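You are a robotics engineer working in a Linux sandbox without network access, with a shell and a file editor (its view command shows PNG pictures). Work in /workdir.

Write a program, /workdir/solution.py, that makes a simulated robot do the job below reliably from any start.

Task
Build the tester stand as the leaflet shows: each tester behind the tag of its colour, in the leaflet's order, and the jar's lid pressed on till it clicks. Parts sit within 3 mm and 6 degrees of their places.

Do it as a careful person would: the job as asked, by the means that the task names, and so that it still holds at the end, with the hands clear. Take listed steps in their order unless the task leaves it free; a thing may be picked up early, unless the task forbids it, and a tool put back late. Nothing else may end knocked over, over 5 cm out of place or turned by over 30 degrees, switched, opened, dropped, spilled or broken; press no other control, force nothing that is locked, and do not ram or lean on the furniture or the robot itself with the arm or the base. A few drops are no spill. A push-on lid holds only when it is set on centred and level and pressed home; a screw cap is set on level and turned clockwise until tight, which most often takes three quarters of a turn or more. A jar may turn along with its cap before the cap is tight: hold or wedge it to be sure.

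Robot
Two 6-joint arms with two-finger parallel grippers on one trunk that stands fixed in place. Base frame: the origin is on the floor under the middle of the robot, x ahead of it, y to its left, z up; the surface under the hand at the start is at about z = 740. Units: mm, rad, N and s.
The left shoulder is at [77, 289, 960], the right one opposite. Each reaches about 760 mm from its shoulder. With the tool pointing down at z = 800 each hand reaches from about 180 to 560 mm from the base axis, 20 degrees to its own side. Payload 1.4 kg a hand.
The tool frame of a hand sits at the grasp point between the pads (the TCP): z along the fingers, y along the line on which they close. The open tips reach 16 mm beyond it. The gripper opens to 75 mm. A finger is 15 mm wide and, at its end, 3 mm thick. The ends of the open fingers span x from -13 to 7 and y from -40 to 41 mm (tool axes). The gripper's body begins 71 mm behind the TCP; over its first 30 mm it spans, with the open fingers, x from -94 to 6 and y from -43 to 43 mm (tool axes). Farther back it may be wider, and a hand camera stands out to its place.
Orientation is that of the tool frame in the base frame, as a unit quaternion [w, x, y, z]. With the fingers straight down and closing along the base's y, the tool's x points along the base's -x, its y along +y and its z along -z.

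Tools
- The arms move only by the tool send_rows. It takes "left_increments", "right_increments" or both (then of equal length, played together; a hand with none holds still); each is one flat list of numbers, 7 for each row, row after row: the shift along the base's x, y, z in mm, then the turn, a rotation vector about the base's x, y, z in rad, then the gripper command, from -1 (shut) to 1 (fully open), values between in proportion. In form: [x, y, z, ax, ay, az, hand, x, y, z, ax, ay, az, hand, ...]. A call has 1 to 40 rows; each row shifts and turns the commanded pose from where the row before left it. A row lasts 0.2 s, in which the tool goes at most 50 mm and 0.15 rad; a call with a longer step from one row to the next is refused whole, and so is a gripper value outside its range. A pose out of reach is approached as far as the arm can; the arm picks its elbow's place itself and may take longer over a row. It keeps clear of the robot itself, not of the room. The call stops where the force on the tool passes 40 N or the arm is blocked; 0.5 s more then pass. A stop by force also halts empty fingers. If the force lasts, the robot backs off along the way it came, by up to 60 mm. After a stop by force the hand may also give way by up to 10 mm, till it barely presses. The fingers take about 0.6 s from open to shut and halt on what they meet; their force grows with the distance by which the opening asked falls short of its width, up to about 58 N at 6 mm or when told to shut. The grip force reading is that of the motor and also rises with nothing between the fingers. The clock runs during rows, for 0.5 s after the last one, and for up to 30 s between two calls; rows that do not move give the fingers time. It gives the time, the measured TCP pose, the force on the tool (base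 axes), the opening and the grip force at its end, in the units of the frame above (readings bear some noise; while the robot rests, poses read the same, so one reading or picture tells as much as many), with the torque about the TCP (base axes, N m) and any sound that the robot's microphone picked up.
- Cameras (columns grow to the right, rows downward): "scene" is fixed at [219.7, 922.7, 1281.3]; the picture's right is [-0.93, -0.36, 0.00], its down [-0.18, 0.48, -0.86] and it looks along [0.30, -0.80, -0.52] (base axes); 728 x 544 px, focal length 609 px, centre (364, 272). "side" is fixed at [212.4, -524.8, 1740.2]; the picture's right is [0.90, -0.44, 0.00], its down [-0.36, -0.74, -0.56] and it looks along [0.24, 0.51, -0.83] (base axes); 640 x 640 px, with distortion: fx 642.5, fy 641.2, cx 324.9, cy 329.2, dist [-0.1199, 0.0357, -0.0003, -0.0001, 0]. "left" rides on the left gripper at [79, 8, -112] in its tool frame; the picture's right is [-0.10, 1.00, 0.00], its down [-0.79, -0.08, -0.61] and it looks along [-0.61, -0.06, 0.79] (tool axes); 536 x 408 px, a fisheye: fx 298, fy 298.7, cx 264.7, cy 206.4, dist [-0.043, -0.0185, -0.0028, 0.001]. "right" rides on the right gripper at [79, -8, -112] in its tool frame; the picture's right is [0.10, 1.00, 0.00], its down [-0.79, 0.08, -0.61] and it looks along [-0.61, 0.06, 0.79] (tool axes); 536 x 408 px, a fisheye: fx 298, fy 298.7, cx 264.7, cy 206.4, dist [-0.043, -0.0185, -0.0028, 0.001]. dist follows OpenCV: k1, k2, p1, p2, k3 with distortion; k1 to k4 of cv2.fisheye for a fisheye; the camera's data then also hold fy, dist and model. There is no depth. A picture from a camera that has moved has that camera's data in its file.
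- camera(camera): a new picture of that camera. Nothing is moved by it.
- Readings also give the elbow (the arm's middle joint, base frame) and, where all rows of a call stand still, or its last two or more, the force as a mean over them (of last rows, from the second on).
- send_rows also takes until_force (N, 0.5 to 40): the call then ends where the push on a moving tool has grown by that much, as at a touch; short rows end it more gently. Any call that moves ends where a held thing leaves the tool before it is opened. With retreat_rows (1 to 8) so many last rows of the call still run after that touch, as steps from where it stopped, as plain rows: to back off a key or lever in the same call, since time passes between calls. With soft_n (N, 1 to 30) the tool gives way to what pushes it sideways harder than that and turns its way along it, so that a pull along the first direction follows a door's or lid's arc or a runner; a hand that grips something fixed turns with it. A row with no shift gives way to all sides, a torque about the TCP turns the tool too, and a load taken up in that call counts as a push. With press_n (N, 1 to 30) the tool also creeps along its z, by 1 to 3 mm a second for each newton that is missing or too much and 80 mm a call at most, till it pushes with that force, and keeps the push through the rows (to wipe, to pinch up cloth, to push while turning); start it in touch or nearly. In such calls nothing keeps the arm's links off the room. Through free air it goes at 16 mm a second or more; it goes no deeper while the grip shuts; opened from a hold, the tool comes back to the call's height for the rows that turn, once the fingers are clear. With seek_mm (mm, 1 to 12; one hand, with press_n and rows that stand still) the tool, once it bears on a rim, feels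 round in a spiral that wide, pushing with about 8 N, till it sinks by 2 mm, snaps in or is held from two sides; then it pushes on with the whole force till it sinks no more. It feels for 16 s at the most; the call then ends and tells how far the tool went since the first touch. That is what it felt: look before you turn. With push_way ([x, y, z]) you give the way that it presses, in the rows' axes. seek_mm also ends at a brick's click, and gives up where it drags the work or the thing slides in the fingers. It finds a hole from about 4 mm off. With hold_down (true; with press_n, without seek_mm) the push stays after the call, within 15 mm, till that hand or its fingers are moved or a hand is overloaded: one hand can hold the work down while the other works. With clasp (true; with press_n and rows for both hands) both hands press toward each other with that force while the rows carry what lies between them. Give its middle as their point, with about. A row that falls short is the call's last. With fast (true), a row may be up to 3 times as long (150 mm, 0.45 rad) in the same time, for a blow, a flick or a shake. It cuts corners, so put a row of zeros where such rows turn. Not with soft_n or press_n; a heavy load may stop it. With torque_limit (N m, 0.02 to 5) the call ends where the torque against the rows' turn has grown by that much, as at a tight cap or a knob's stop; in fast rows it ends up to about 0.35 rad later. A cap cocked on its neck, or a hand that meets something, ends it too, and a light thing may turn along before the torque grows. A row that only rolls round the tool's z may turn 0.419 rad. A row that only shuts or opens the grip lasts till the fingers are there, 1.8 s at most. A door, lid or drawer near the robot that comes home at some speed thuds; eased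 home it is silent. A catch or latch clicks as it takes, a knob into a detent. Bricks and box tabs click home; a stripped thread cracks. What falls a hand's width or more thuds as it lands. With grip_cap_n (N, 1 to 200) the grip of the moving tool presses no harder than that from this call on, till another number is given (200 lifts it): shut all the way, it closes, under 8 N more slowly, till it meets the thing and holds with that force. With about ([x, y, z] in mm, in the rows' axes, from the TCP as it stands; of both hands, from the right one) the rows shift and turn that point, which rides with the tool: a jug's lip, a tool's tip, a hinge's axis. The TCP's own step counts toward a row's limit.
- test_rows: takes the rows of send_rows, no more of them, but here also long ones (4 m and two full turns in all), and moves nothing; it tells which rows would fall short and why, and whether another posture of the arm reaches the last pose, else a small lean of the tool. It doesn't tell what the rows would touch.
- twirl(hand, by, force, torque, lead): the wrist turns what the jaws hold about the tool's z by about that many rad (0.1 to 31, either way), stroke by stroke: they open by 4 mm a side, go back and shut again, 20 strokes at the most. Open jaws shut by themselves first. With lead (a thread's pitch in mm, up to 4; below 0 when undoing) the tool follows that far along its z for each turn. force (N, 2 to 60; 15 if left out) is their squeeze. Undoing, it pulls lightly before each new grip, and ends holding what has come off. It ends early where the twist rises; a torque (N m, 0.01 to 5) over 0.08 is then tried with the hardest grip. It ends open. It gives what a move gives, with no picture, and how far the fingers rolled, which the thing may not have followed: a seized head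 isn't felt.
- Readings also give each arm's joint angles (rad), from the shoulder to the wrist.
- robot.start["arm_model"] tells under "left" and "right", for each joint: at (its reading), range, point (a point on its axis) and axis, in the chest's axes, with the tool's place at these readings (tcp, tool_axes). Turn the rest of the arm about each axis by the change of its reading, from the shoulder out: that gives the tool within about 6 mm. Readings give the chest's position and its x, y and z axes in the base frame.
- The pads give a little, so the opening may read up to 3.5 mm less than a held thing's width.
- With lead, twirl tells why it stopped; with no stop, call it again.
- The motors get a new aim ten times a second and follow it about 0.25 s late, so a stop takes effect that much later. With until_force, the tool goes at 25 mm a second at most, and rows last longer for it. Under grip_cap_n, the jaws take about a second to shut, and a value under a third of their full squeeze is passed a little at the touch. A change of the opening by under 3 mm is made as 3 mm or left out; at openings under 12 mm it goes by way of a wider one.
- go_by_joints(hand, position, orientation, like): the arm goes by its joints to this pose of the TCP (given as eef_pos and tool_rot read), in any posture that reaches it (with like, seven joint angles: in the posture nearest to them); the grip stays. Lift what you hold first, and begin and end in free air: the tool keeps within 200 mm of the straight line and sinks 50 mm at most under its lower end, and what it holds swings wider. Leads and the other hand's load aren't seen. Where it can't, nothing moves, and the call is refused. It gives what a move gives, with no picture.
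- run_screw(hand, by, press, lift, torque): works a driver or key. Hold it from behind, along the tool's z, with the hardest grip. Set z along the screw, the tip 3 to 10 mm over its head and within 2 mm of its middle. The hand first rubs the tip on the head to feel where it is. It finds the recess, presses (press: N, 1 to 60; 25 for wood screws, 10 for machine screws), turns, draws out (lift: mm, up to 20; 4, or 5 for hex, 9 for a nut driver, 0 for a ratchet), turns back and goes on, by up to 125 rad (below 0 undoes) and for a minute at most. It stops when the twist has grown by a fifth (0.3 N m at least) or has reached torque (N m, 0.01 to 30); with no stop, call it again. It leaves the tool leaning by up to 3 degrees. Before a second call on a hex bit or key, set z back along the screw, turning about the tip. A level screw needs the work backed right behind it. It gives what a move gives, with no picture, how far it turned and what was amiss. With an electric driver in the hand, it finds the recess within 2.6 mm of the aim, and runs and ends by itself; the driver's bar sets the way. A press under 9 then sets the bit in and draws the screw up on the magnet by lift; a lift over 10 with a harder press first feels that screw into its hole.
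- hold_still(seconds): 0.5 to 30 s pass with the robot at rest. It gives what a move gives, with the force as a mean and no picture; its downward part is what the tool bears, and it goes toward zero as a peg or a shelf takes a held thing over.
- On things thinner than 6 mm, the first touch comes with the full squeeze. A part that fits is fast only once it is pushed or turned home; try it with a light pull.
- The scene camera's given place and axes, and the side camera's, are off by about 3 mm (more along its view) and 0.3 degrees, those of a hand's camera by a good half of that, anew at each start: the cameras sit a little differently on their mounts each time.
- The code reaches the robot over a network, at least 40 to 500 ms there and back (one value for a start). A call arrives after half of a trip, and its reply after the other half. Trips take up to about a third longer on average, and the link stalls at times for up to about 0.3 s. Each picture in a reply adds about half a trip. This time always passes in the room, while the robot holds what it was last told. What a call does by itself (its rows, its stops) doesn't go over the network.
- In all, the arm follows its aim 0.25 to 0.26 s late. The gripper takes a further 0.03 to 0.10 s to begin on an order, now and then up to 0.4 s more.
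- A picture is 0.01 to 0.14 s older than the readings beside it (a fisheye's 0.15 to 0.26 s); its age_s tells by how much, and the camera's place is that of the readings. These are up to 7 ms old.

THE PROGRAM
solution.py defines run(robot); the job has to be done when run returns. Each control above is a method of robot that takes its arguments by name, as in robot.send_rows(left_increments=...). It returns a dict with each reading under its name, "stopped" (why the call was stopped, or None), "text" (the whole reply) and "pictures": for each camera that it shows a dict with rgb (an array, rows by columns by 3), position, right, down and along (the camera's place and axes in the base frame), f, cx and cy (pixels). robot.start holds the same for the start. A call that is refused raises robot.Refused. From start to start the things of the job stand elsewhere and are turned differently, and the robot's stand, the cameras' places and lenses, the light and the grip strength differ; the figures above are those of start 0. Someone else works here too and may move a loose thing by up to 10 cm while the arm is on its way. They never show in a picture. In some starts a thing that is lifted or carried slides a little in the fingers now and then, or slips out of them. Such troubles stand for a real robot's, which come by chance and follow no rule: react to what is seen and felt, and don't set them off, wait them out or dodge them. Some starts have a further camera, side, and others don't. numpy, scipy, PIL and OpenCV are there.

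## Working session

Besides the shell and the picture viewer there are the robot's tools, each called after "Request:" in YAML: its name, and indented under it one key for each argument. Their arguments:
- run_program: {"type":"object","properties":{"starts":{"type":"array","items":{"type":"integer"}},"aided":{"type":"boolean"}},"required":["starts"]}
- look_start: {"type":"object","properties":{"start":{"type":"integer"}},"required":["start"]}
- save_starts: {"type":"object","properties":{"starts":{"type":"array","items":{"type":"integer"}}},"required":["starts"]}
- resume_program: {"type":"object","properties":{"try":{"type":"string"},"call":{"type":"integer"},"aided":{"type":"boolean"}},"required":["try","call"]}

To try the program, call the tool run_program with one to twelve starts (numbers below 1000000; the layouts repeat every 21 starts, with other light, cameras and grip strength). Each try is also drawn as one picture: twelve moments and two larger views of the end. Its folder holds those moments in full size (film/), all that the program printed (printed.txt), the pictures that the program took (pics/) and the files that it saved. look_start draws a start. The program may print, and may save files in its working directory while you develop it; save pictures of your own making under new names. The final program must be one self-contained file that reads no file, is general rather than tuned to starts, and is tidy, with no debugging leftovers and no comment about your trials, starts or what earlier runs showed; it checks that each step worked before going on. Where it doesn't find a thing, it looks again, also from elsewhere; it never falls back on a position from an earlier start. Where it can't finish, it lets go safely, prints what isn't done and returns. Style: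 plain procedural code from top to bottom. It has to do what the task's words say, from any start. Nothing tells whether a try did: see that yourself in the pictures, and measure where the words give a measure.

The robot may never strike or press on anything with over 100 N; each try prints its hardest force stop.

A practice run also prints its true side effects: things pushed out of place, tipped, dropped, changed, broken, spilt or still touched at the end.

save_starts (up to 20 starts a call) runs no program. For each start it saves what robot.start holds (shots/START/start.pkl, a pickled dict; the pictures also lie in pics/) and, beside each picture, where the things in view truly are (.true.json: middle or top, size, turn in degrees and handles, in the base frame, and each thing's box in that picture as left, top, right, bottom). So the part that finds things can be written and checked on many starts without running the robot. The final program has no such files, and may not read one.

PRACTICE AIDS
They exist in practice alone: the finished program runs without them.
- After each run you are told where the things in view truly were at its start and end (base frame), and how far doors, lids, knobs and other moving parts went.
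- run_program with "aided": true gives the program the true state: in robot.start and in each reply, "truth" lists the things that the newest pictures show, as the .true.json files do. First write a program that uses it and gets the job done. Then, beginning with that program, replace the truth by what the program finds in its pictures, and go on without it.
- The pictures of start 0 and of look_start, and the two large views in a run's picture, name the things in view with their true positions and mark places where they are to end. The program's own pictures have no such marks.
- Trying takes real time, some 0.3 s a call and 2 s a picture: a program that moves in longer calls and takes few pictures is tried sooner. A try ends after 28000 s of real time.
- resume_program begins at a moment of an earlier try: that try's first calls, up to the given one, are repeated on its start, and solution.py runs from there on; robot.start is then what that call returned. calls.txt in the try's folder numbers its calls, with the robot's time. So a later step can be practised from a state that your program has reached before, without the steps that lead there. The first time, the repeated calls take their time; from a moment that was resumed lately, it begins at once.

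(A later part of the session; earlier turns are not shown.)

```bash
cd /workdir && cat src/p4_arm.py src/p9_job.py
```

```text
# --------------------------------------------------------------- clearance
# For this the arm is a cloud of balls: rows of x, y, z and radius.

def finger_balls():
    balls = []
    for z in (13.5, 9, 4, -2, -9, -17, -27, -38, -50):
        inner, outer, back = (np.interp(z, FINGER[:, 0], FINGER[:, k]) for k in (1, 2, 3))
        r = (outer - inner) / 2
        count = 2 + int((6.5 - back - 2 * r) / max(5, 1.5 * r))
        balls += [(x, inner + r, z, r) for x in np.linspace(back + r, 6.5 - r, count)]
    return np.array(balls + [(x, 14, -62, 11) for x in range(-84, 0, 16)])


FINGER_BALLS = finger_balls()
BODY_BALLS = np.array([(x, y, -78, 16) for x in (-79, -55, -32, -9) for y in (-29, -10, 10, 29)]
                      + [(-45, 0, z, 40) for z in (-112, -140, -170)])
CAMERA_BALLS = np.array([(x, 8, -135 + x / 7, 7) for x in range(0, 75, 12)] + [(87, 8, -119, 17)])
FURNITURE = [(shape([box((-300, 184), span(500), (849, 922), 'dark'),
                     box((-300, 110), span(500), (700, 855), 'dark'),
                     *(cylinder(77, y, (900, 1060), 55, 'dark') for y in span(289))]), np.eye(4)),
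             (shape([box((0, 200), span(330), (0, 330), 'paper')]), shift(LEAFLET, 120, TABLE) @ turn(y=28))]
WHOLE_TABLE = shape([box((300, 900), span(700), (TABLE, 915), 'table')]), np.eye(4)
SURROUNDINGS = shape([box(span(140), span(140), (-300, 0), 'table')])


def held(hand):
    return next((name for name in things() if NODES[name]['parent'] == hand), None)


def holder_of(name):
    return next((hand for hand in HANDS if held(hand) == name), None)


def hand_balls(hand, T, opening, load=None):
    finger, mirror = FINGER_BALLS + [0, opening / 2, 0, 0], np.array([1, -1, 1, 1])
    balls = [finger, finger * mirror, BODY_BALLS, CAMERA_BALLS * (1 if hand == 'left' else mirror)]
    if load:
        balls.append(np.insert(apply(NODES[load]['T'], NODES[load]['shape']['skin']), 3, 1.0, axis=1))
    balls = np.vstack(balls)
    return np.c_[apply(T, balls[:, :3]), balls[:, 3]]


def arm_balls(hand, q, opening=None, load=True):
    T, _, points = chain(hand, q)
    links = np.vstack([np.linspace(points[1], points[2], 6)[4], np.linspace(points[2], points[3], 7), points[4]])
    return np.vstack([hand_balls(hand, T, opening or ARM[hand]['opening'], load and held(hand)),
                      np.insert(links, 3, 46.0, axis=1)])


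def skin_of(name):
    return apply(where(name), NODES[name]['shape']['skin'])


def on_table(*but):
    return [(NODES[name]['shape'], where(name)) for name in things()
            if name not in but and lineage(name)[-1] not in HANDS]


def unknown():
    """The spaces in which lost things may be."""
    return [WHOLE_TABLE if name in ('plinth', *STOCK) else
            (SURROUNDINGS, shift(*where(name)[:2, 3], skin_of(name)[:, 2].max()))
            for name, node in NODES.items() if node['lost'] and (node['seen'] or name in ('plinth', *STOCK))]


def obstacles(*but):
    return FURNITURE + on_table(*but) + unknown()


def gap(balls, items, most=50.0):
    """The least room between the balls and the items or the table."""
    centres, radii = balls[:, :3], balls[:, 3]
    least = min(most, (centres[:, 2] - radii).min() - TABLE)
    for form, W in items:
        local = (centres - W[:3, 3]) @ W[:3, :3]
        near = norm(local - np.clip(local, form['low'], form['high'])) - radii < least
        for solid in form['solids'] if near.any() else []:
            least = min(least, (distance(solid, local[near]) - radii[near]).min())
    return least


def ball_gap(a, b):
    squares = (a[:, :3] ** 2).sum(1)[:, None] + (b[:, :3] ** 2).sum(1) - 2 * a[:, :3] @ b[:, :3].T
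    return (np.sqrt(np.maximum(squares, 0)) - a[:, 3:] - b[:, 3]).min()


def other(hand):
    return HANDS[1 - HANDS.index(hand)]


def room_along(hand, path):
    items, rest = obstacles(), arm_balls(other(hand), joints(other(hand)))
    clouds = [arm_balls(hand, q) for q in path]
    return np.array([min(gap(balls, items, 30), ball_gap(balls, rest) - 15) for balls in clouds])


# ------------------------------------------------------------------ motion

STIFFNESS = np.array([80, 80, 80, 10, 10, 10]) * 1000.0
WEIGHT = dict(side=0.9, step=0.9, board=0.6, tester=0.5, cup=0.8, jar=0.6)


class Trouble(Exception):
    """A step that did not work."""


def take_readings(reply):
    ROBOT['reply'] = reply
    if any(sound in str(reply.get('heard')) for sound in ('snap', 'click')):
        ROBOT['clicked'] = True
    for hand, arm in ARM.items():
        w, *v = reply[hand + '_tool_rot']
        arm['pose'] = pose(reply[hand + '_eef_pos'], rot(2 * np.arctan2(norm(v), w) * unit(v)))
        angles = np.array(reply[hand + '_joint angles'])[JOINTS]
        arm['read'] = solve(hand, mount_error(hand) @ arm['pose'], angles, arm['stops'])[0]
        arm['opening'] = reply[hand + '_opening']


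def connect(robot):
    """Sets up the arms and the cameras from the first readings."""
    start = robot.start
    ROBOT.update(link=robot, fixed=[camera for camera in start['pictures'] if camera not in HANDS])
    chest = pose(start['chest position'], np.array(start['chest axes']).T)
    for hand in HANDS:
        model = start['arm_model'][hand]
        u, _, v = np.linalg.svd(np.array(model['tool_axes']).T)
        ARM[hand] = dict(
            chest=chest, tool=pose(model['tcp'], u @ v), base=apply(chest, model['point'][0]),
            axis=unit(np.array(model['axis'])[JOINTS]), point=np.array(model['point'])[JOINTS],
            at=np.array(model['at'])[JOINTS], range=np.array(model['range'])[JOINTS].T,
            sag=np.zeros(6), lag=np.array([4.5, 15.5, 6, 7, 9, 6]) / 1000, grip=1.0)
        ARM[hand]['stops'] = ARM[hand]['range'] + [[-0.2], [0.2]]
        put('mount ' + hand, None, chest, spread(12, 12, 12, 0.01, 0.01, 0.01))
        put(hand, None, np.zeros(6), np.diag(np.radians([1.2, 0.7, 0.7, 3, 3, 3]) ** 2))
    take_readings(start)
    for hand, arm in ARM.items():
        arm.update(command=arm['pose'], looked=arm['read'])
        constrain((twist(shift(*-arm['pose'][:3, 3])) @ leverage(hand))[:3], np.zeros(3), [6, 6, 6])
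    for camera, pic in start['pictures'].items():
        if camera in HANDS:
            ARM[camera]['bracket'] = inv(ARM[camera]['pose']) @ camera_pose(pic)
            put('camera ' + camera, camera, ARM[camera]['bracket'], spread(2, 2, 2, 0.25, 0.25, 0.25))
            fit(dict(pic, node='camera ' + camera), [camera + ' +', camera + ' -'])
        else:
            put('camera ' + camera, None, camera_pose(pic), spread(3, 3, 5, 0.35, 0.35, 0.35))


def check_hold(hand):
    """Notes when what the hand held has slipped out."""
    arm, name = ARM[hand], held(hand)
    if name and arm['opening'] < 0.8 * arm['hold'] - 0.5:
        hang(name, None)
        NODES[name]['lost'] = True
        raise Trouble(f'the {name} slipped out of the fingers')


def last_aim(reply, aims):
    """The pose that a hand is left commanded to after rows that led through these aims."""
    short = re.search(r'row (\d+): .*?short by ([\d.]+) mm and ([\d.]+) rad', reply['text'])
    if not short:
        return aims[-1]
    end, before = aims[int(short[1])], aims[int(short[1]) - 1]
    missed = float(short[2]) + 3 * np.degrees(float(short[3]))
    return blend(end, before, min(1, missed / (np.dot(apart(end, before), (1, 3)) + 1e-6)))


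def send(hand, commands, grips=None, **options):
    """Plays joint commands, one to a row. Returns whether all of them ran."""
    arm, rows, aims = ARM[hand], [], [ARM[hand]['command']]
    low, high = arm['range'] + [[0.02, 0.02, 0.4, 0.02, 0.02, 0.02], [-0.02] * 6]
    for q, fingers in zip(commands, grips or itertools.repeat(arm['grip'])):
        A, B = aims[-1], inv(mount_error(hand)) @ chain(hand, np.clip(q, low, high))[0]
        step = np.r_[B[:3, 3] - A[:3, 3], rotvec(B[:3, :3] @ A[:3, :3].T)]
        count = 1 + int(max(norm(step[:3]) / 49, norm(step[3:]) / 0.148))
        rows += [[*(step / count).tolist(), float(fingers)]] * count
        aims += [blend(A, B, (k + 1) / count) for k in range(count)]
    arm['aim'] = commands[-1]
    for first in range(0, len(rows), 40):
        reply = ROBOT['link'].send_rows(**{hand + '_increments': sum(rows[first:first + 40], [])}, **options)
        take_readings(reply)
        arm['command'] = arm['pose'] if reply['stopped'] else last_aim(reply, aims[first:first + 41])
        arm['grip'] = rows[first:first + 40][-1][-1]
        check_hold(hand)
        if reply['stopped'] or 'short' in reply['text']:
            return False
    return True


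def spring(hand, q, force, point=None):
    """The command's offset that makes the tool push with a force at a point."""
    return jacobian(hand, q, point)[1][:3].T @ force / STIFFNESS


def bearing_load(hand, q):
    name = held(hand)
    if not name:
        return 0.0
    middle = apply(chain(hand, q)[0] @ NODES[name]['T'], middle_of(name))
    return spring(hand, q, WEIGHT.get(name.split()[0], 0.0) * UP, middle)


def drive(hand, path, offsets=None):
    """Follows true joint angles. In free air (no offsets) it learns the joints' lag."""
    arm, commands = ARM[hand], []
    way, mark = np.zeros(6), joints(hand)
    for k, q in enumerate(path):
        moves = abs(q - mark) > 0.0012
        way, mark = np.where(moves, np.sign(q - mark), way), np.where(moves, q, mark)
        commands.append(q - NODES[hand]['T'] + arm['sag'] + arm['lag'] * way + bearing_load(hand, q)
                        + (0 if offsets is None else offsets[k]))
    done = send(hand, commands)
    if done and offsets is None:
        short = np.clip(path[-1] - joints(hand), -0.02, 0.02) * abs(way)
        arm['sag'] = np.clip(arm['sag'] + 0.3 * short, -0.03, 0.03)
        arm['lag'] = np.clip(arm['lag'] + 0.06 * short * way, 0.002, 0.03)
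    return done


def eased(count):
    return (1 - np.cos(np.pi * np.arange(1, count + 1) / count)) / 2


def joint_path(hand, poses):
    path = [joints(hand)]
    for T in poses:
        path.append(solve(hand, T, path[-1])[0])
    return path[1:]


def glide(hand, goal, step=12.0):
    """Moves the tool along a straight line."""
    start = where(hand)
    mm, degrees = apart(start, goal)
    count = 1 + int(max(mm / step, degrees / 4))
    return drive(hand, joint_path(hand, [blend(start, goal, f) for f in eased(count)]))


def settle(hand, goal, within=1.0, tries=3):
    """Closes in on a goal and returns whether it came near. A hand that is held up learns nothing."""
    arm, goal = ARM[hand], nearest(hand, goal)
    learned = dict(sag=arm['sag'], lag=arm['lag'])
    for _ in range(tries):
        mm, degrees = apart(where(hand), goal)
        if mm < within and degrees < 0.7 * within:
            break
        glide(hand, goal)
    near = apart(where(hand), goal)[0] < within + 4.5
    if not near:
        arm.update(learned)
    return near


def joint_leg(hand, a, b, speed=1.0):
    ends = [chain(hand, a + f * (b - a))[0] for f in (0, 0.5, 1)]
    mm, degrees = np.add(apart(*ends[:2]), apart(*ends[1:]))
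    return [a + f * (b - a) for f in eased(2 + int(max(mm / 28, degrees / 5) / speed))]


def raised(hand, q, height, draw):
    """The posture q lifted to a height, and drawn in by draw or as far as that needs."""
    T = chain(hand, q)[0]
    inward = unit((ARM[hand]['base'] - T[:3, 3]) * [1, 1, 0])
    for back in draw + np.array([0, 20, 50, 100]):
        lifted, miss = solve(hand, pose(max(0, height - T[2, 3]) * UP + back * inward) @ T, q)
        if miss < 1 and slack(hand, lifted) > 0:
            break
    return lifted


def route(hand, goal):
    """The best way to a pose over whatever is between, and the room (mm) that it has to spare."""
    start, (end, miss) = joints(hand), solve(hand, goal)
    if miss > 45:
        return -100.0, []
    ends = np.array([where(hand)[:3, 3], goal[:3, 3]])
    routes = []
    for rise, draw in itertools.product((0, 40, 80, 130, 180, 240, 300), (0, 120, -80)):
        stops = [start, *(raised(hand, q, ends[:, 2].min() + rise, draw) for q in (start, end)), end]
        legs = [(a, b) for a, b in zip(stops, stops[1:]) if abs(a - b).max() > 0.003] or [(start, end)]
        path = [start] + [q for a, b in legs for q in joint_leg(hand, a, b)]
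        room, at = room_along(hand, path), np.array([chain(hand, q)[0][:3, 3] for q in path])
        needed = np.minimum(28, (room[[0, -1]] - 4 + 0.15 * norm(at[:, None] - ends)).min(1))
        routes.append(((room - needed).min(), path[1:]))
        if routes[-1][0] >= 0:
            break
    return max(routes, key=lambda option: option[0])


def park(hand):
    goal = shift(330, 420 if hand == 'left' else -420, 1000) @ pointing(0, 0)
    if apart(where(hand), goal)[0] > 60:
        travel(hand, goal, False)


def travel(hand, goal, right_of_way=True):
    spare, path = route(hand, goal)
    if spare < -12 and right_of_way and not held(other(hand)):
        park(other(hand))
        spare, path = route(hand, goal)
    log('tight route', hand, round(spare, 1)) if spare < 0 else 0
    if spare < -16:
        raise Trouble(f'the {hand} hand has no free way')
    if not drive(hand, path) and apart(where(hand), goal)[0] > 40:
        raise Trouble(f'the {hand} hand was stopped on its way')


def set_fingers(hand, opening, **options):
    """Takes the strain off the arm, then moves the fingers."""
    arm = ARM[hand]
    rest = arm['read'] + arm['sag']
    fingers = min(1.0, opening / 37.5 - 1)
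    send(hand, [rest] * 3, [arm['grip'], fingers, fingers], **options)


# ----------------------------------------------------------------- the job

def build(hand, name):
    """Puts one part in its place, starting again from wherever a trouble leaves it."""
    for attempt in range(10):
        find_lost(BASES[name], name)
        try:
            take(hand, name, min(attempt, 3))
            insert(hand, name, attempt > 0)
            release(hand, name)
            return
        except Trouble as why:
            log('TROUBLE', why)
            print(f'Trying again, as {why}.')
    raise Trouble(f'the {name} could not be put in its place')


def survey():
    for name in [name for name, node in NODES.items() if node['lost']]:
        find(name)


def inspect():
    """Looks over the finished stand, and puts right the loose parts that have left their places."""
    points = apply(where('plinth'), list(itertools.product((-84, 0, 84), (-40, 45), (40, 100))))
    for hand in HANDS:
        watch(hand, points, stay=0)
    unsteady_frame(2)
    pics = [look(hand) for hand in HANDS]
    for name, hand, _, _ in build_order():
        if kind_of(name) in ('tag', 'tester', 'cup'):
            seen = max(fit(pic, [name]) for pic in pics)
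            log('inspect', name, round(seen, 2))
            if seen < 0.5 and not sits(hand, name):
                build(hand, name)


def withdraw():
    """Sets down whatever is still held and takes the hands clear."""
    for hand in HANDS:
        try:
            if held(hand):
                set_down(hand, hand, held(hand))
            park(hand)
        except Trouble as why:
            print(f'The {hand} hand could not be taken clear: {why}.')


def run(robot):
    connect(robot)
    declare_things()
    left_to_do = ['plinth', *BASES, 'last check']
    try:
        survey()
        bring_plinth()
        left_to_do.remove('plinth')
        for name, hand, _, _ in build_order():
            build(hand, name)
            left_to_do.remove(name)
        inspect()
        print('The tester stand is built.')
    except (Trouble, robot.Refused) as why:
        print(f'Stopped, as {why}. Not done: {", ".join(left_to_do)}.')
    withdraw()
```

```bash
cd /workdir && cat src/p6_plan.py; cat tools/t60.py; cat mk.sh lg.sh
```

```text
# ------------------------------------------------------- places and grasps

SLOT_FLOOR, WELL_FLOOR, TAG_FLOOR, TESTER_FLOOR = 8.0, 11.0, 7.0, 4.0


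def build_order():
    """The leaflet's steps: the part, the hand, what it goes into and its place there."""
    jobs = [('side 1', 'left', 'plinth', shift(95, 28, SLOT_FLOOR)),
            ('side 2', 'left', 'plinth', shift(-95, 28, SLOT_FLOOR)),
            ('step 1', 'left', 'plinth', shift(0, -7, SLOT_FLOOR + 42)),
            ('step 2', 'left', 'plinth', shift(0, 43, SLOT_FLOOR + 76)),
            ('board', 'left', 'plinth', shift(0, 78, SLOT_FLOOR + 127))]
    for kind, y, z in (('tag', -16.2, TAG_FLOOR), ('tester', 7, TESTER_FLOOR)):
        jobs += [(f'{kind} {colour}', 'right', f'step {2 - k // 3}', shift(58 * (k % 3 - 1), y, z))
                 for k, colour in enumerate(COLOURS)]
    return jobs + [('cup', 'left', 'plinth', shift(-84, -65, WELL_FLOOR)),
                   ('jar', 'right', 'plinth', shift(84, -65, WELL_FLOOR)),
                   ('lid', 'right', 'jar', shift(z=36))]


BASES = {name: base for name, _, base, _ in build_order()}
PLACES = {name: place for name, _, _, place in build_order()}
FRAME = ('side 1', 'side 2', 'step 1', 'step 2', 'board')
WIDTH = dict(side=20, step=48, board=4, tag=36, tester=18, cup=40, jar=40, lid=42)
PICK_ROOM, PLACE_ROOM = 15, 9


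# How each kind of part enters its seat: the corner that leads, the tilt about
# x and y that puts it lowest, how far from the rim it is aimed, the depth.
ENTRY = dict(
    side=((4, 60), (-3, 6), (-3, -3.5), 20 - SLOT_FLOOR),
    step=((95, 0), (0, 3), (0, -1), 14),
    board=((0, -2), (8, 0), (0, 3.5), 28),
    tag=((18, 1.5), (-12, 5), (-3.5, -3.5), 16 - TAG_FLOOR),
    tester=((0, -12.4), (10, 0), (0, 4.5), 16 - TESTER_FLOOR),
    cup=((20, 0), (0, 6), (-5, 0), 20 - WELL_FLOOR),
    jar=((0, 20), (-6, 0), (0, -5), 20 - WELL_FLOOR),
    lid=((0, 20), (-6, 0), (0, 4), 6))


def frame_lean():
    """By how much (rad) the sides lean along the plinth."""
    return np.mean([rotvec(NODES[name]['T'][:3, :3])[1] for name in FRAME[:2]])


def sway(name):
    """How far (mm) a part of the frame moves along the plinth as the sides lean by one rad."""
    return PLACES[name][2, 3] - SLOT_FLOOR if name in FRAME else 0.0


def frame_play(name):
    return 0.08 * sway(name)


def seat_of(name):
    """Where a part goes, with the things that carry it as they stand."""
    return where(BASES[name]) @ shift(x=sway(name) and sway(name) * frame_lean()) @ PLACES[name]


def entry_pose(name, height, tilted=1.0, inside=1.0):
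    """The part on its way in, with its leading corner at a height over the seat's floor."""
    corner, tilt, inset, _ = ENTRY[kind_of(name)]
    return (seat_of(name) @ shift(*np.add(corner, np.multiply(inset, inside)), height)
            @ turn(*np.multiply(tilt, tilted)) @ shift(*np.negative(corner)))


def ideal_seat(name):
    return where(name) if name == 'plinth' else ideal_seat(BASES[name]) @ PLACES[name]


def grasps(kind):
    """Tool poses in a part's frame, each with a cost."""
    if kind == 'side':
        return [(shift(0, 50, z) @ pointing(heading, tilt), abs(z - 108) / 10 + abs(tilt - 30) / 10)
                for heading in (0, 180) for z in (108, 122, 136) for tilt in range(20, 71, 10)]
    if kind == 'step':
        return [(turn(z=heading) @ shift(x, 0, z) @ pointing(0, tilt), (abs(x) + abs(tilt - 15) + z - 19) / 10)
                for heading in (0, 180) for x in (-20, 0) for z in (19, 22.5) for tilt in (-10, 0, 15, 25, 35)]
    if kind == 'board':
        return [(turn(z=heading) @ shift(x, 0, 48) @ pointing(0, tilt), abs(x) / 15 + abs(tilt - 10) / 10)
                for heading in (0, 180) for x in (0, 20, 40, 60) for tilt in (0, 4, 8, 13, 20)]
    if kind == 'tag':
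        return [(shift(z=28) @ pointing(heading, tilt), abs(tilt - 20) / 10)
                for heading in (90, -90) for tilt in (0, 10, 20, 30, 40, 50)]
    height, best = dict(tester=(71, 25), cup=(48, 20), jar=(31, 15), lid=(18.5, 0))[kind]
    return [(shift(x=-2 - tilt / 10 if kind == 'lid' else -3, z=min(height, 76 - tilt / 6)) @ pointing(0, tilt),
             abs(tilt - best) / 10) for tilt in range(0, 61, 10)]


# Where a part that lies flat is pinched: across and up in its face, the way
# across which the fingers close (0 is up) and the width. HALF is half its thickness.
PINCHES = dict(
    side=[(50, 100, 90, 20), (50, 125, 90, 20), (-35, 28, 0, 56)],
    step=[(x, 8, 0, 16) for x in (-45, 45)], board=[(x, 30, 0, 60) for x in (-60, 0, 60)],
    tag=[(0, 21, 90, 36), (0, 9, 90, 36), (-8, 15, 0, 30), (8, 15, 0, 30)],
    tester=[(0, 61, 90, 18), (0, 36, 90, 25), (0, 20, 90, 25)], cup=[(0, 38, 90, 38)], jar=[(0, 24, 90, 40)])
HALF = dict(side=4, step=24, board=2, tag=1.4, tester=12.4, cup=19, jar=20)
# Where a plate is held by its faces: across and up, and how the fingers are turned from pointing to its foot.
EDGES = dict(
    side=[(-46, 20, -90), (-46, 14, -135), (-20, 14, 180), (20, 14, 180), (46, 14, 135), (46, 30, 90), (46, 60, 90)],
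    step=[(u, v, angle + tilt) for u in (-70, -45, 45, 70)
          for v, angle in ((19, 0), (-3, 180)) for tilt in (-25, 0, 25)],
    board=[(side * u, v, side * angle) for side in (-1, 1)
           for u, v, angle in ((98, 35, 90), (96, 48, 45), (96, 20, 135), (50, 12, 180), (0, 12, 180), (70, 48, 0))],
    tag=[(side * u, v, side * angle) for side in (-1, 1)
         for u, v, angle in ((0, -5, 180), (8, -3, 135), (20, -3, 135), (22, 6, 90), (22, 24, 90), (8, 35, 0))])


def floor_grasps(name):
    """Grasps, with their widths, on a part that lies flat. The tips end just over the floor."""
    kind, found = kind_of(name), []
    for (u, v, way, width), face, flip, tilt in itertools.product(
            PINCHES.get(kind, []), (90, -90), (0, 180), (-35, -20, 0, 20, 35, 45)):
        back = 15.5 + (6 * abs(np.sin(np.radians(tilt))) + 2.5 - HALF[kind]) / np.cos(np.radians(tilt))
        T = breadth(name) @ shift(u, 0, v) @ turn(x=face) @ pointing(way + flip, tilt)
        found.append((T @ shift(z=-max(back, 2)), width))
    return [(T, width) for T, width in found if kind not in ROUND or T[2, 3] < 32 or can_stand(name, T)]


def can_stand(name, grasp):
    """Whether a part can be set on its foot from a grasp."""
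    return kind_of(name) not in PLATES and gap(hand_balls('left', shift(z=TABLE) @ grasp, 50), []) > -2


def face_grasps(name):
    return [(breadth(name) @ shift(u, 0, v) @ turn(y=angle) @ pointing(flip, 0), 2 * HALF[kind_of(name)])
            for u, v, angle in EDGES.get(kind_of(name), []) for flip in (0, 180)]


def well_grasps():
    """Grasps on a step that has no room beside it: one finger, or both, go into its wells."""
    walls = [(0, -14, 0, 20), (0, 21, 0, 6), (-29, 7, 90, 36), (29, 7, 90, 36)]
    return [(shift(x, y, 9) @ pointing(heading + flip, tilt) @ shift(z=-15), width)
            for x, y, heading, width in walls for flip in (0, 180) for tilt in (10, 20, 30)]


def backed_off(T, mm):
    """A tool pose drawn back, half along the fingers and half upward, but not across them."""
    return T @ shift(*mm * unit((UP - T[:3, 2]) @ T[:3, :3] * (1, 0, 1)))


def merit(hand, T, opening, items):
    """How comfortably the hand reaches a pose: below zero, it does not."""
    heading = np.degrees(np.arctan2(-T[0, 1], T[1, 1]))
    off = abs(wrap(heading - bearing(hand, T[:3, 3])))
    if off > 125 or T[2, 2] > 0.3:
        return -100.0
    q, miss = solve(hand, T)
    if miss > 22:
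        return -30 - miss
    (back, back_miss), (lifted, lift_miss) = solve(hand, backed_off(T, 30), q), solve(hand, shift(z=25) @ T, q)
    free = min(slack(hand, posture) for posture in (q, back, lifted))
    balls = np.vstack([arm_balls(hand, *stage, False) for stage in ((back, opening), (q, opening), (q, opening - 8))])
    tips = (balls[:, :3] - T[:3, 3]) @ T[:3, 2] > -5
    room = min(gap(balls[~tips], items, 14) - 3, 3 * gap(balls[tips], items, 4))
    strain = 0.7 * miss + 0.1 * (back_miss + lift_miss) + 8 * max(0, 0.9 - back[2], 0.9 - q[2]) + off / 100
    return min(room, 60 * free, 10) + 2 * min(room, 0) - strain


def best_turn(hand, name, poses, grasp, opening):
    """The merit of holding a part at some poses with a grasp, and the turn that a round one gets for it."""
    kind, items, best = kind_of(name), obstacles(name), (-1000.0, 0.0)
    ahead = bearing(hand, poses[0][:3, 3]) - yaw_of(poses[0] @ grasp @ turn(y=180))
    for spin in ahead + np.arange(-120, 121, 12) if kind in ROUND and poses[0][2, 2] > 0.7 else [0.0]:
        worst = 100.0
        for W in poses:
            if worst > best[0]:
                worst = min(worst, merit(hand, W @ turn(z=spin) @ grasp, opening, items))
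        best = max(best, (worst, spin))
    return best


def picking(hand, name, W, grasp, width):
    return best_turn(hand, name, [W], grasp, width + PICK_ROOM)


def approach(hand, name, grasp, width):
    """The merit of a grasp on a part where it is, the spin for it, and how the tool is best set off from it.

    In a tight spot the tool keeps to one side, and a loose part comes to it as the fingers close.
    """
    options = []
    for side in (0, 1, -1):
        aside = shift(0, 4 * side, -2.5 * abs(side)) @ turn(x=6 * side)
        ease, spin = picking(hand, name, where(name), grasp @ aside, width)
        options.append((ease - 4 * abs(side), spin, aside))
        if NODES[name]['socket'] or not -70 < options[0][0] < -2:
            break
    return max(options, key=lambda option: option[0])


def placing(hand, name, grasp):
    poses = [seat_of(name), entry_pose(name, min(12, ENTRY[kind_of(name)][3]))]
    return best_turn(hand, name, poses, grasp, WIDTH[kind_of(name)] + PLACE_ROOM)


def onward_grasps(hand, name):
    """The grasps that suit a part's place, best first."""
    options = [(placing(hand, name, grasp)[0] - cost, grasp) for grasp, cost in grasps(kind_of(name))]
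    return [(grasp, WIDTH[kind_of(name)]) for _, grasp in sorted(options, key=lambda option: -option[0])[:3]]


def choose_grasp(hand, name, daring):
    """The merit and the way of the best grasp for both picking and placing a part; daring shuffles the choice."""
    options = []
    for grasp, cost in grasps(kind_of(name)):
        at_pick, spin, aside = approach(hand, name, grasp, WIDTH[kind_of(name)])
        at_place = placing(hand, name, grasp)[0] if at_pick > -30 else -50
        score = min(at_pick, at_place) + 0.2 * max(at_pick, at_place) - cost + daring * RNG.normal()
        options.append((score, min(at_pick, at_place), hand, turn(z=spin) @ grasp, aside, WIDTH[kind_of(name)]))
    return max(options, key=lambda option: option[0])[1:]


def choose_rescue(name, daring):
    """The hand, grasp and width that are best for just lifting a part from where it lies."""
    kind, options = kind_of(name), []
    holds = [(grasp, WIDTH[kind], cost) for grasp, cost in grasps(kind)]
    if where(name)[2, 2] < 0.9:
        holds += [(grasp, width, 0) for grasp, width in floor_grasps(name) + face_grasps(name)]
    elif kind == 'step':
        holds += [(grasp, width, 4 * (width != 20)) for grasp, width in well_grasps()]
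    for hand, (grasp, width, cost) in itertools.product(HANDS, holds):
        ease, spin, aside = approach(hand, name, grasp, width)
        handy = 3 * can_stand(name, grasp) - 3 * (where(name) @ grasp)[2, 2]
        options.append((ease - cost + handy + daring * RNG.normal(), ease, hand, turn(z=spin) @ grasp, aside, width))
    _, ease, *choice = max(options, key=lambda option: option[0])
    log('rescue', round(ease, 1))
    if ease < -30:
        NODES[name]['lost'] = True
        raise Trouble(f'the {name} lies out of reach')
    return choice


def room_map(name, height):
    """A map of how far (mm) the table is clear, up to its edge, of all that is higher than a height."""
    free = np.zeros((640, 500), np.uint8)
    free[10:-10, 60:358] = relief(name)[10:-10, 60:358] < height + 1.5
    return 2 * (cv2.distanceTransform(free, cv2.DIST_L2, 5) - cv2.distanceTransform(1 - free, cv2.DIST_L2, 5))


def free_places(hand, name):
    """Poses on the table or a tray that are clear of all else, the handiest for a hand first."""
    field, heights = room_map(name, TABLE + TRAY_FLOOR), relief(name)
    yaws, places = (0,) if kind_of(name) in ROUND else range(-180, 180, 15), []
    for angle, r, yaw in itertools.product(range(-75, 76, 5), range(240, 481, 20), yaws):
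        W = shift(*ARM[hand]['base'][:2]) @ turn(z=angle) @ shift(x=r) @ turn(z=yaw)
        points = apply(W, NODES[name]['shape']['skin'])
        room = min(map_values(field, points).min(), points[:, 0].min() - 200, 45)
        if room > 12:
            W[2, 3] = map_values(heights, W[:2, 3])
            places.append((room - abs(r - 380) / 10 - norm(W[:2, 3] - where(name)[:2, 3]) / 30, W))
    return [W for _, W in sorted(places, key=lambda place: -place[0])]


def choose_place(holder, hand, name):
    """Where a held part can be stood so that a hand can take it on to its place."""
    onward, best = onward_grasps(hand, name), (-20.0, None)
    for W in free_places(hand, name)[:40 if kind_of(name) in ROUND else 600]:
        ease = picking(holder, name, W, inv(NODES[name]['T']), ARM[holder]['hold'])[0]
        if ease > best[0]:
            ease = min(ease, max(picking(hand, name, W, *hold)[0] for hold in onward))
            best = max(best, (ease, W), key=lambda option: option[0])
        if best[0] > 4:
            break
    if best[1] is None:
        raise Trouble(f'there is no room to set the {name} down')
    return best[1]


def hands_apart(holds):
    """The room (mm) between the hands at their holds on a part."""
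    return ball_gap(*(hand_balls(hand, grasp, width + PICK_ROOM) for hand, (grasp, width) in holds.items()))


def meeting_merit(name, W, holds):
    """How well both hands, the giver first, reach their holds on a part at a pose in the air."""
    items, clouds = obstacles(), []
    worst = gap(np.insert(apply(W, NODES[name]['shape']['skin']), 3, 1.0, axis=1), items) - 35
    for hand, (grasp, width) in holds.items():
        T, opening = W @ grasp, width + PICK_ROOM
        worst = min(worst, merit(hand, T, opening, items + [(NODES[name]['shape'], W)] * len(clouds)))
        if worst < -10:
            return worst
        clouds.append([arm_balls(hand, solve(hand, backed_off(T, mm))[0], opening, False) for mm in (0, 20, 55)])
        worst = min(worst, gap(clouds[-1][0], items) - 30)
    return min(worst, *(2 * ball_gap(a, b) - 8 for a, b in itertools.product(*clouds)))


def meeting(name, giver, given, taken):
    """The merit of the best pose in the air for passing a part from one hold to another, and that pose."""
    holds, handy = {giver: given, other(giver): taken}, 0
    if hands_apart(holds) < 4:
        return -100.0, None
    turns = Rotation.random(3000, random_state=RNG).as_matrix()
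    for hand, (grasp, _) in holds.items():
        inward = -1 if hand == 'left' else 1
        handy += turns @ grasp[:3, 2] @ (0.4, 0.6 * inward, -0.7) + turns @ grasp[:3, 1] @ (-0.2 * inward, 0.25, 0)
    poses = [pose(RNG.uniform((310, -120, 900), (430, 160, 1060)), R) @ shift(*-taken[0][:3, 3])
             for R in turns[np.argsort(-handy)[:30]]]
    return max(((meeting_merit(name, W, holds), W) for W in poses), key=lambda option: option[0])


def next_hand_over(hand, name):
    """The pose and the hold for passing a part on, so that in the end a hand has a grasp for its place."""
    giver, onward, options = holder_of(name), onward_grasps(hand, name), []
    holds = face_grasps(name) if giver == hand else onward
    if kind_of(name) in ROUND:
        holds = [(turn(z=spin) @ grasp, width) for spin in (0, 90, 180, 270) for grasp, width in onward]
    for hold in holds:
        ease, W = meeting(name, giver, (inv(NODES[name]['T']), ARM[giver]['hold']), hold)
        if giver == hand and ease > -6 and not can_stand(name, hold[0]):
            ease = min(ease, meeting(name, other(hand), hold, onward[0])[0] - 2)
        options.append((ease, W, hold))
    ease, W, hold = max(options, key=lambda option: option[0])
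    log('meeting', [round(option[0]) for option in options])
    if ease < -6:
        raise Trouble(f'the hands cannot pass the {name} between them')
    return W, *hold
exec(open('/workdir/tools/vl.py').read().split("if __name__")[0])
run,look0,a,b=sys.argv[1],*map(int,sys.argv[2:5]);d=getlook(run,look0);name=d['wanted'][0];W=where(name)
f=open(f'/workdir/runs/{run}/sends.pkl','rb')
while True:
    try:s=pickle.load(f)
    except EOFError:break
    if a<=s['call']<=b:
        h=s['hand'];P=lambda q:apply(inv(W),chain(h,q+NODES[h]['T'])[0][:3,3]).round(1)
        print(s['call'],s['by'],len(s['cmd']),'cmd',P(s['cmd'][-1]),'got',P(s['q1']),'elbow',s['q1'][2].round(2),'dq',((s['cmd'][-1]-s['q1'])*1000).round(),np.round(s['force']))
#!/bin/sh
# mk.sh RUN_startN tag 'drops' ['names'] : dev build that resumes at a checkpoint
echo "def run(robot):trial(robot,'$1/ck_$2.pkl',$3,${4:-None})" > dev/xr.py; ./b.sh dev/xr.py
grep -h "checkpoint $(echo $2 | tr _ ' ') call" runs/$1/log.txt | tail -1
#!/bin/sh
# lg.sh RUN[_startN] PATTERN-to-drop [from-call]
grep -hEv "KEYS|${2:-checkpoint}" runs/$1/log.txt | sed -E "s/  +/ /g; s/\[ /[/g; s/ \]/]/g; s/array//; s/[{}']//g; s/ [0-9.]+s$//; s/^\[([0-9]+) [0-9]+s\]/\1/; s/([0-9]\.[0-9])[0-9]+/\1/g" | awk -v f=${3:-0} '$1>=f' | cut -c1-150
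```

```bash
cd /workdir && grep -n "PICK.*board\|shut\|TROUBLE" runs/042_start52/log.txt | head -20; ./lg.sh 042_start52 checkpoint | grep -n -A25 "PICK left board" | head -50; ./lg.sh 042_start61 checkpoint | grep -A20 "PICK left board" | head -30
```

```text
44:[22 225s] shut [ 2.02  0.11  0.15  0.43  0.14 -0.25] 15.6
56:[36 273s] shut [ 1.02 -0.89  0.72  0.43 -0.23 -0.28] 15.6
67:[53 320s] shut [-0.4   1.03  1.42 -0.26 -0.19 -0.09] 19.8
91:[84 384s] shut [ 1.73  0.14 -0.25  0.37  0.33  0.09] 19.8
118:[112 455s] shut [ 1.6  -0.99 -2.43 -0.01  0.03  0.02] 47.7
146:[143 521s] shut [ 3.75 -2.15  0.68  0.03 -0.05  0.07] 47.7
165:[161 566s] PICK left board [ 0.  0. 48.] 0.0 4 0.0
169:[176 585s] shut [  1.71 -17.4   -3.52  -3.14   1.21   0.42] 18.9
170:[178 586s] TROUBLE the fingers missed the board
173:[178 586s] TROUBLE the board lies out of reach
273:[193 917s] PICK left board [60.  0. 48.] 8.0 4 -4.0
277:[212 941s] shut [-0.96  1.82 -8.31 -1.05  0.06  0.2 ] 3.7
321:[270 1057s] shut [-1.15 -0.6  -1.63  0.1  -0.11  0.02] 35.2
342:[299 1112s] shut [-0.73 -0.39 -1.6   0.07  0.13  0.01] 35.2
363:[327 1158s] shut [ 0.08 -0.35  0.23  0.    0.13 -0.  ] 35.4
384:[353 1211s] shut [-2.81  1.21 -1.11  0.14  0.42 -0.13] 35.2
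405:[379 1261s] shut [ 2.19  0.36 -0.55  0.02  0.57 -0.08] 35.4
444:[430 1363s] shut [-2.39  0.57  0.56  0.02 -0.62 -0.03] 35.4
465:[456 1416s] shut [ 0.48 -1.26 -0.37  0.02  0.33  0.08] 17.4
486:[486 1473s] shut [-5.81 -0.03 -2.76  0.16 -0.17 -0.  ] 16.9
155:161 PICK left board [0. 0. 48.] 0.0 4 0.0
156-166 look left left tray: 0.8, plinth: 0.9, board: 0.7
157-169 look left left tray: 0.5, plinth: 0.7, board: 0.7
158-174 look left left tray: 0.5, plinth: 0.8, board: 0.7
159-176 shut [1.7 -17.4 -3.5 -3.1 1.2 0.4] 18.9
160-178 TROUBLE the fingers missed the board
161-178 ease -54.3
162-178 rescue -54.3
163-178 TROUBLE the board lies out of reach
164-178 watch left -0.2 [541.8 364.4 894.3 -69.1 135.6 18.5] 2
165-181 look left left tray: 0.6
166-181 guess board [582. 430. 778.] 3.0 -89.0 0.9 164 182
167-181 guess board [597. 498. 770.] 72.0 -90.0 0.8 168 205
168-181 guess board [589. 489. 774.] 11.0 -83.0 0.9 68 106
169-181 guess board [595. 466. 774.] 71.0 -87.0 0.7 188 220
170-181 guess board [592. 442. 778.] 70.0 -87.0 0.8 229 257
171-181 guess board [607. 462. 781.] 44.0 -86.0 0.8 295 325
172-181 guess board [598. 507. 772.] 16.0 -83.0 0.2 133 167
173-181 guess board [585. 514. 776.] 11.0 -96.0 0.0 74 102
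174-181 guess board [573. 428. 797.] 15.0 -83.0 0.9 123 171
175-181 guess board [595. 409. 777.] 71.0 -88.0 0.8 277 291
176-181 guess board [570. 454. 798.] 14.0 -88.0 0.8 129 185
177-181 guess board [593. 439. 778.] 20.0 -83.0 0.9 105 135
178-181 guess board [621. 496. 762.] 90.0 -78.0 0.1 164 181
179-181 guess board [573. 516. 788.] 8.0 -90.0 0.6 93 122
180-181 guess board [605. 430. 769.] 90.0 -103.0 0.2 225 225
--
262:193 PICK left board [60. 0. 48.] 8.0 4 -4.0
263-197 look left left tray: 0.7, plinth: 0.9, board: 0.8
264-202 look left left tray: 0.8, plinth: 0.9, board: 0.8
265-209 look left left tray: 0.8, plinth: 0.8, board: 0.7
266-212 shut [-0.9 1.8 -8.3 -1.0 0.0 0.2] 3.7
267-214 watch right 0.8 [231.8 46.1 1107.9 -35.8 131.0 14.8] 2
268-220 look left plinth: 0.9, right tray: 0.8, left tray: 0.7, board: 1.0
269-220 inhand [2.2 -2.5 -1.4 -2.4 -1.7 -0.4]
270-221 look right plinth: 0.8, right tray: 0.8, left tray: 0.9, board: 0.9
271-221 inhand [4.7 3.5 -3.0 2.9 -2.4 -0.1]
272-223 look left plinth: 0.8, right tray: 0.8, left tray: 0.6, board: 0.9
273-223 inhand [-0.2 -0.1 -0.1 0.2 0.0 0.1]
274-224 look right plinth: 0.8, right tray: 0.8, left tray: 0.7, board: 0.9
275-224 inhand [0.8 0.0 -0.2 0.1 0.1 -0.0]
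276-227 aimed [13.6 5.4 -9.8 2.1 -7.3 -0.3]
277-233 look left plinth: 0.9, right tray: 0.8, left tray: 0.9, board: 0.9
278-233 inhand [0.0 0.0 0.0 0. 0.0 0.0]
279-234 look right plinth: 0.8, right tray: 0.8, left tray: 0.9, board: 0.9
280-234 inhand [-0.8 0.1 0.3 0.1 0.2 -0.0]
281-236 look left plinth: 0.8, right tray: 0.8, left tray: 0.6, board: 0.9
282-236 inhand [-0.1 -0.0 -0.0 -0.0 -0. 0.0]
283-237 look right plinth: 0.7, right tray: 0.8, left tray: 0.6, board: 0.9
284-237 inhand [0.3 0.0 -0.0 0.0 0.3 -0.0]
193 PICK left board [0. 0. 48.] 4.0 4 0.0
197 look left left tray: 0.7, plinth: 0.7, board: 0.8
202 look left left tray: 0.8, plinth: 0.5, board: 0.6
207 look left left tray: 0.8, plinth: 0.5, board: 0.8
209 shut [-0. -15.2 -6.2 2.5 -0.2 -0.7] 19.0
211 TROUBLE the fingers missed the board
211 ease -4.9
211 PICK left board [20. 0. 48.] 4.0 4 0.0
216 look left left tray: 0.8, plinth: 0.7, board: 0.8
218 look left left tray: 0.1, plinth: 0.7, board: 0.6
223 look left left tray: 0.6, plinth: 0.7, board: 0.9
226 shut [-0.9 -0.0 -2.2 -1.4 0.1 0.2] 3.7
228 watch right 0.7 [292.2 2.8 1106.4 -59.8 123.7 24.7] 2
231 look left plinth: 0.9, right tray: 0.8, left tray: 0.8, board: 0.8
231 inhand [-0.1 -0.1 0.0 0.0 0.0 0.0]
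232 look right plinth: 0.8, left tray: 0.9, board: 0.9
232 inhand [-1.3 0.6 2.2 0.4 -0.0 0.0]
234 look left plinth: 0.9, right tray: 0.8, left tray: 0.8, board: 0.8
234 inhand [-0.1 -0.0 -0.1 -0.0 -0.0 0.]
235 look right plinth: 0.8, left tray: 0.9, board: 0.9
235 inhand [-0.0 0.1 0. 0.1 0.0 -0.0]
238 aimed [0.7 -0.3 3.1 0.0 -0.0 -0.1]
239 pressed [-4.2 -9.1 17.0 -1.1 -0.0 0.0] 17.1
240 wiggled [-2.4 -5.4 16.6 -1.0 -0.7 -0.0] 18.1
244 look left plinth: 0.9, right tray: 0.8, left tray: 0.8, board: 0.8
244 inhand [0.0 -0.1 -0.0 -0.0 0.0 0.0]
245 look right plinth: 0.8, left tray: 0.9, board: 0.9
245 inhand [-0.1 0.2 0.2 0.2 0.5 -0.0]
```

```bash
cd /workdir && python tools/t60.py 042_start52 169 162 177; python tools/t60.py 042_start61 202 194 210; grep -n "def expect" -A28 src/p5_find.py; sed -n 1,208p src/p1_geo.py | grep -n "def solve" -A48
```

```text
162 travel 15 cmd [ -8.   -8.5 109. ] got [ -7.1  -9.8 109.7] elbow 0.49 dq [  1. -19.  42. -34.   7.  -2.] [-2. -0.  0.]
167 grip 3 cmd [ -4.6 -10.  101.2] got [ -6.1 -10.8  99.5] elbow 0.44 dq [  2. -15.  23. -15.  -1.  -0.] [ 2.  0. -0.]
168 glide 3 cmd [ -6.6 -19.7  64.3] got [ -5.6 -20.7  64.4] elbow 0.61 dq [ -1.  15. -29.  14.   1.   9.] [-6. -1. -1.]
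170 glide 3 cmd [ 4.9  1.8 74.6] got [ -2.9 -10.8  71.8] elbow 0.5 dq [ 14. -17.  25. -60. -11.   3.] [4. 1. 1.]
171 glide 1 cmd [ 6.   5.3 89.7] got [-2.3 -8.4 74. ] elbow 0.55 dq [ 15. -23. -13. -25. -11.  -3.] [-4.  1. -1.]
172 glide 1 cmd [ 7.2  5.3 77.5] got [-1.8 -9.3 77. ] elbow 0.48 dq [ 16. -22.  46. -84. -11.   2.] [1. 0. 3.]
173 glide 6 cmd [ 5.4 -0.8 41. ] got [ -1.4 -12.3  58.2] elbow 0.51 dq [ 12.  21.  26. -83.  -9.  -2.] [-5. -0.  4.]
175 glide 2 cmd [ 4.7 -3.  33.4] got [ -2.1 -16.6  48.8] elbow 0.53 dq [ 13.  22.  17. -82.  -7. -16.] [-3.  0.  4.]
176 glide 2 cmd [ 8.4 -1.9 30.5] got [ -1.2 -17.7  48. ] elbow 0.54 dq [ 13.  32.   3. -82. -23. -19.] [-6.  0.  5.]
177 let_go 3 cmd [  1.2 -15.9  48.7] got [ -2.6 -20.   49. ] elbow 0.57 dq [  7.  11. -22.   0.  -5.   2.] [-0. -0. -0.]
194 travel 14 cmd [-4.1 -4.3 97. ] got [ 1.2 -7.4 97. ] elbow 0.55 dq [ -7.   5. -10. -10.   6.  -8.] [-2. -2.  0.]
198 grip 3 cmd [ -1.3  -2.6 100.5] got [ 2.  -6.4 94.1] elbow 0.55 dq [-5. -9. -9. -5.  1. -6.] [3. 0. 0.]
199 glide 3 cmd [ -2.4 -17.4  54.8] got [  1.7 -19.   61.2] elbow 0.75 dq [ -5.  31. -33.   7.   7.  -1.] [-3. -1. -0.]
203 glide 3 cmd [-2.6 -0.6 72.9] got [  1.  -13.1  68.8] elbow 0.69 dq [ -3.  16. -48. -13.  -1.  -4.] [-6. -1. -1.]
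204 glide 2 cmd [-4.3  9.9 91.7] got [  0.3 -11.3  73.1] elbow 0.66 dq [ -3. -23. -26. -48.  -2. -12.] [-5. -1. -3.]
205 glide 2 cmd [-3.5 12.5 93.4] got [  0.5 -11.1  75.2] elbow 0.68 dq [ -2.  -8. -55. -37.  -6. -13.] [-1. -1. -1.]
206 glide 5 cmd [-1.1 -1.3 39.6] got [  1.3 -16.2  57.6] elbow 0.77 dq [ -1.  48. -24. -67.  -3.  -8.] [-2. -1.  6.]
208 glide 2 cmd [ 3.3  1.9 38.3] got [  4.3 -27.8  45.5] elbow 0.54 dq [   6.   23.  -29. -106.   -5.  -14.] [-4.  0.  2.]
209 glide 3 cmd [ 3.7 13.6 56.8] got [  2.4 -13.5  53.3] elbow 0.51 dq [  7.  -8.  -3. -97. -12. -17.] [-6. -0. -0.]
210 let_go 3 cmd [  0.7 -10.1  52.6] got [  1.6 -14.5  53.4] elbow 0.56 dq [ -2.  30. -58.  20.  -4.  -6.] [-2. -1.  0.]
285:def expect(camera, name, leeway=10):
286-    """Looks at a thing; if it, or what it stands on, has gone by more than leeway (mm), the plan is void."""
287-    before, pic, root = NODES[name]['T'], look(camera, name, SHIFTS), lineage(name)[-1]
288-    if turn_if_reversed(pic, name):
289-        raise Trouble(f'the {name} lies the other way round')
290-    if UNSEEN < pic['share'][name] < 0.5:
291-        NODES[root if root in pic['astray'] else name]['lost'] = root not in HANDS
292-        raise Trouble(f'the {name} is not where it was')
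293-    if apart(before, NODES[name]['T'])[0] > leeway:
294-        raise Trouble(f'the {name} has shifted')
175:def solve(hand, goal, q=None, limits=None):
176-    """Joint angles for a tool pose, and by how much (mm) they miss it. Out of reach, the tool leans."""
177-    if q is None:
178-        q = np.array([-np.radians(bearing(hand, goal[:3, 3])), 0.9, 1.3, 0.5, 1.57, 0.0])
179-    scale, before = np.array([1, 1, 1, 60, 60, 60.0]), np.inf
180-    low, high = joint_limits(hand) if limits is None else limits
181-    for step in range(40):
182-        T, J = jacobian(hand, q)
183-        error = np.r_[goal[:3, 3] - T[:3, 3], rotvec(goal[:3, :3] @ T[:3, :3].T)] * scale
184-        miss, J = norm(error), J * scale[:, None]
185-        if miss < 0.005 or (step > 8 and miss > 0.97 * before):
186-            break
187-        move = J.T @ error
188-        for _ in range(2):
189-            J = J * ~((q <= low) & (move < 0) | (q >= high) & (move > 0))
190-            move = J.T @ np.linalg.solve(J @ J.T + np.eye(6) * (0.3 + 2 * miss), error)
191-        q, before = np.clip(q + move / max(1, abs(move).max() / 0.5), low, high), miss
192-    return q, norm(error[:3]) + 3.5 * norm(error[3:])
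193-
194-
195-def nearest(hand, goal):
196-    """The pose that the hand takes when it is sent to a goal."""
197-    return chain(hand, solve(hand, goal)[0])[0]
198-
199-
200-def bearing(hand, point):
201-    x, y = (point - ARM[hand]['base'])[:2]
202-    return np.degrees(np.arctan2(y, x))
203-
204-
205-def slack(hand, q):
206-    """How far (rad) the joints are from their limits."""
207-    low, high = joint_limits(hand)
208-    return min((q - low).min(), (high - q).min())
```

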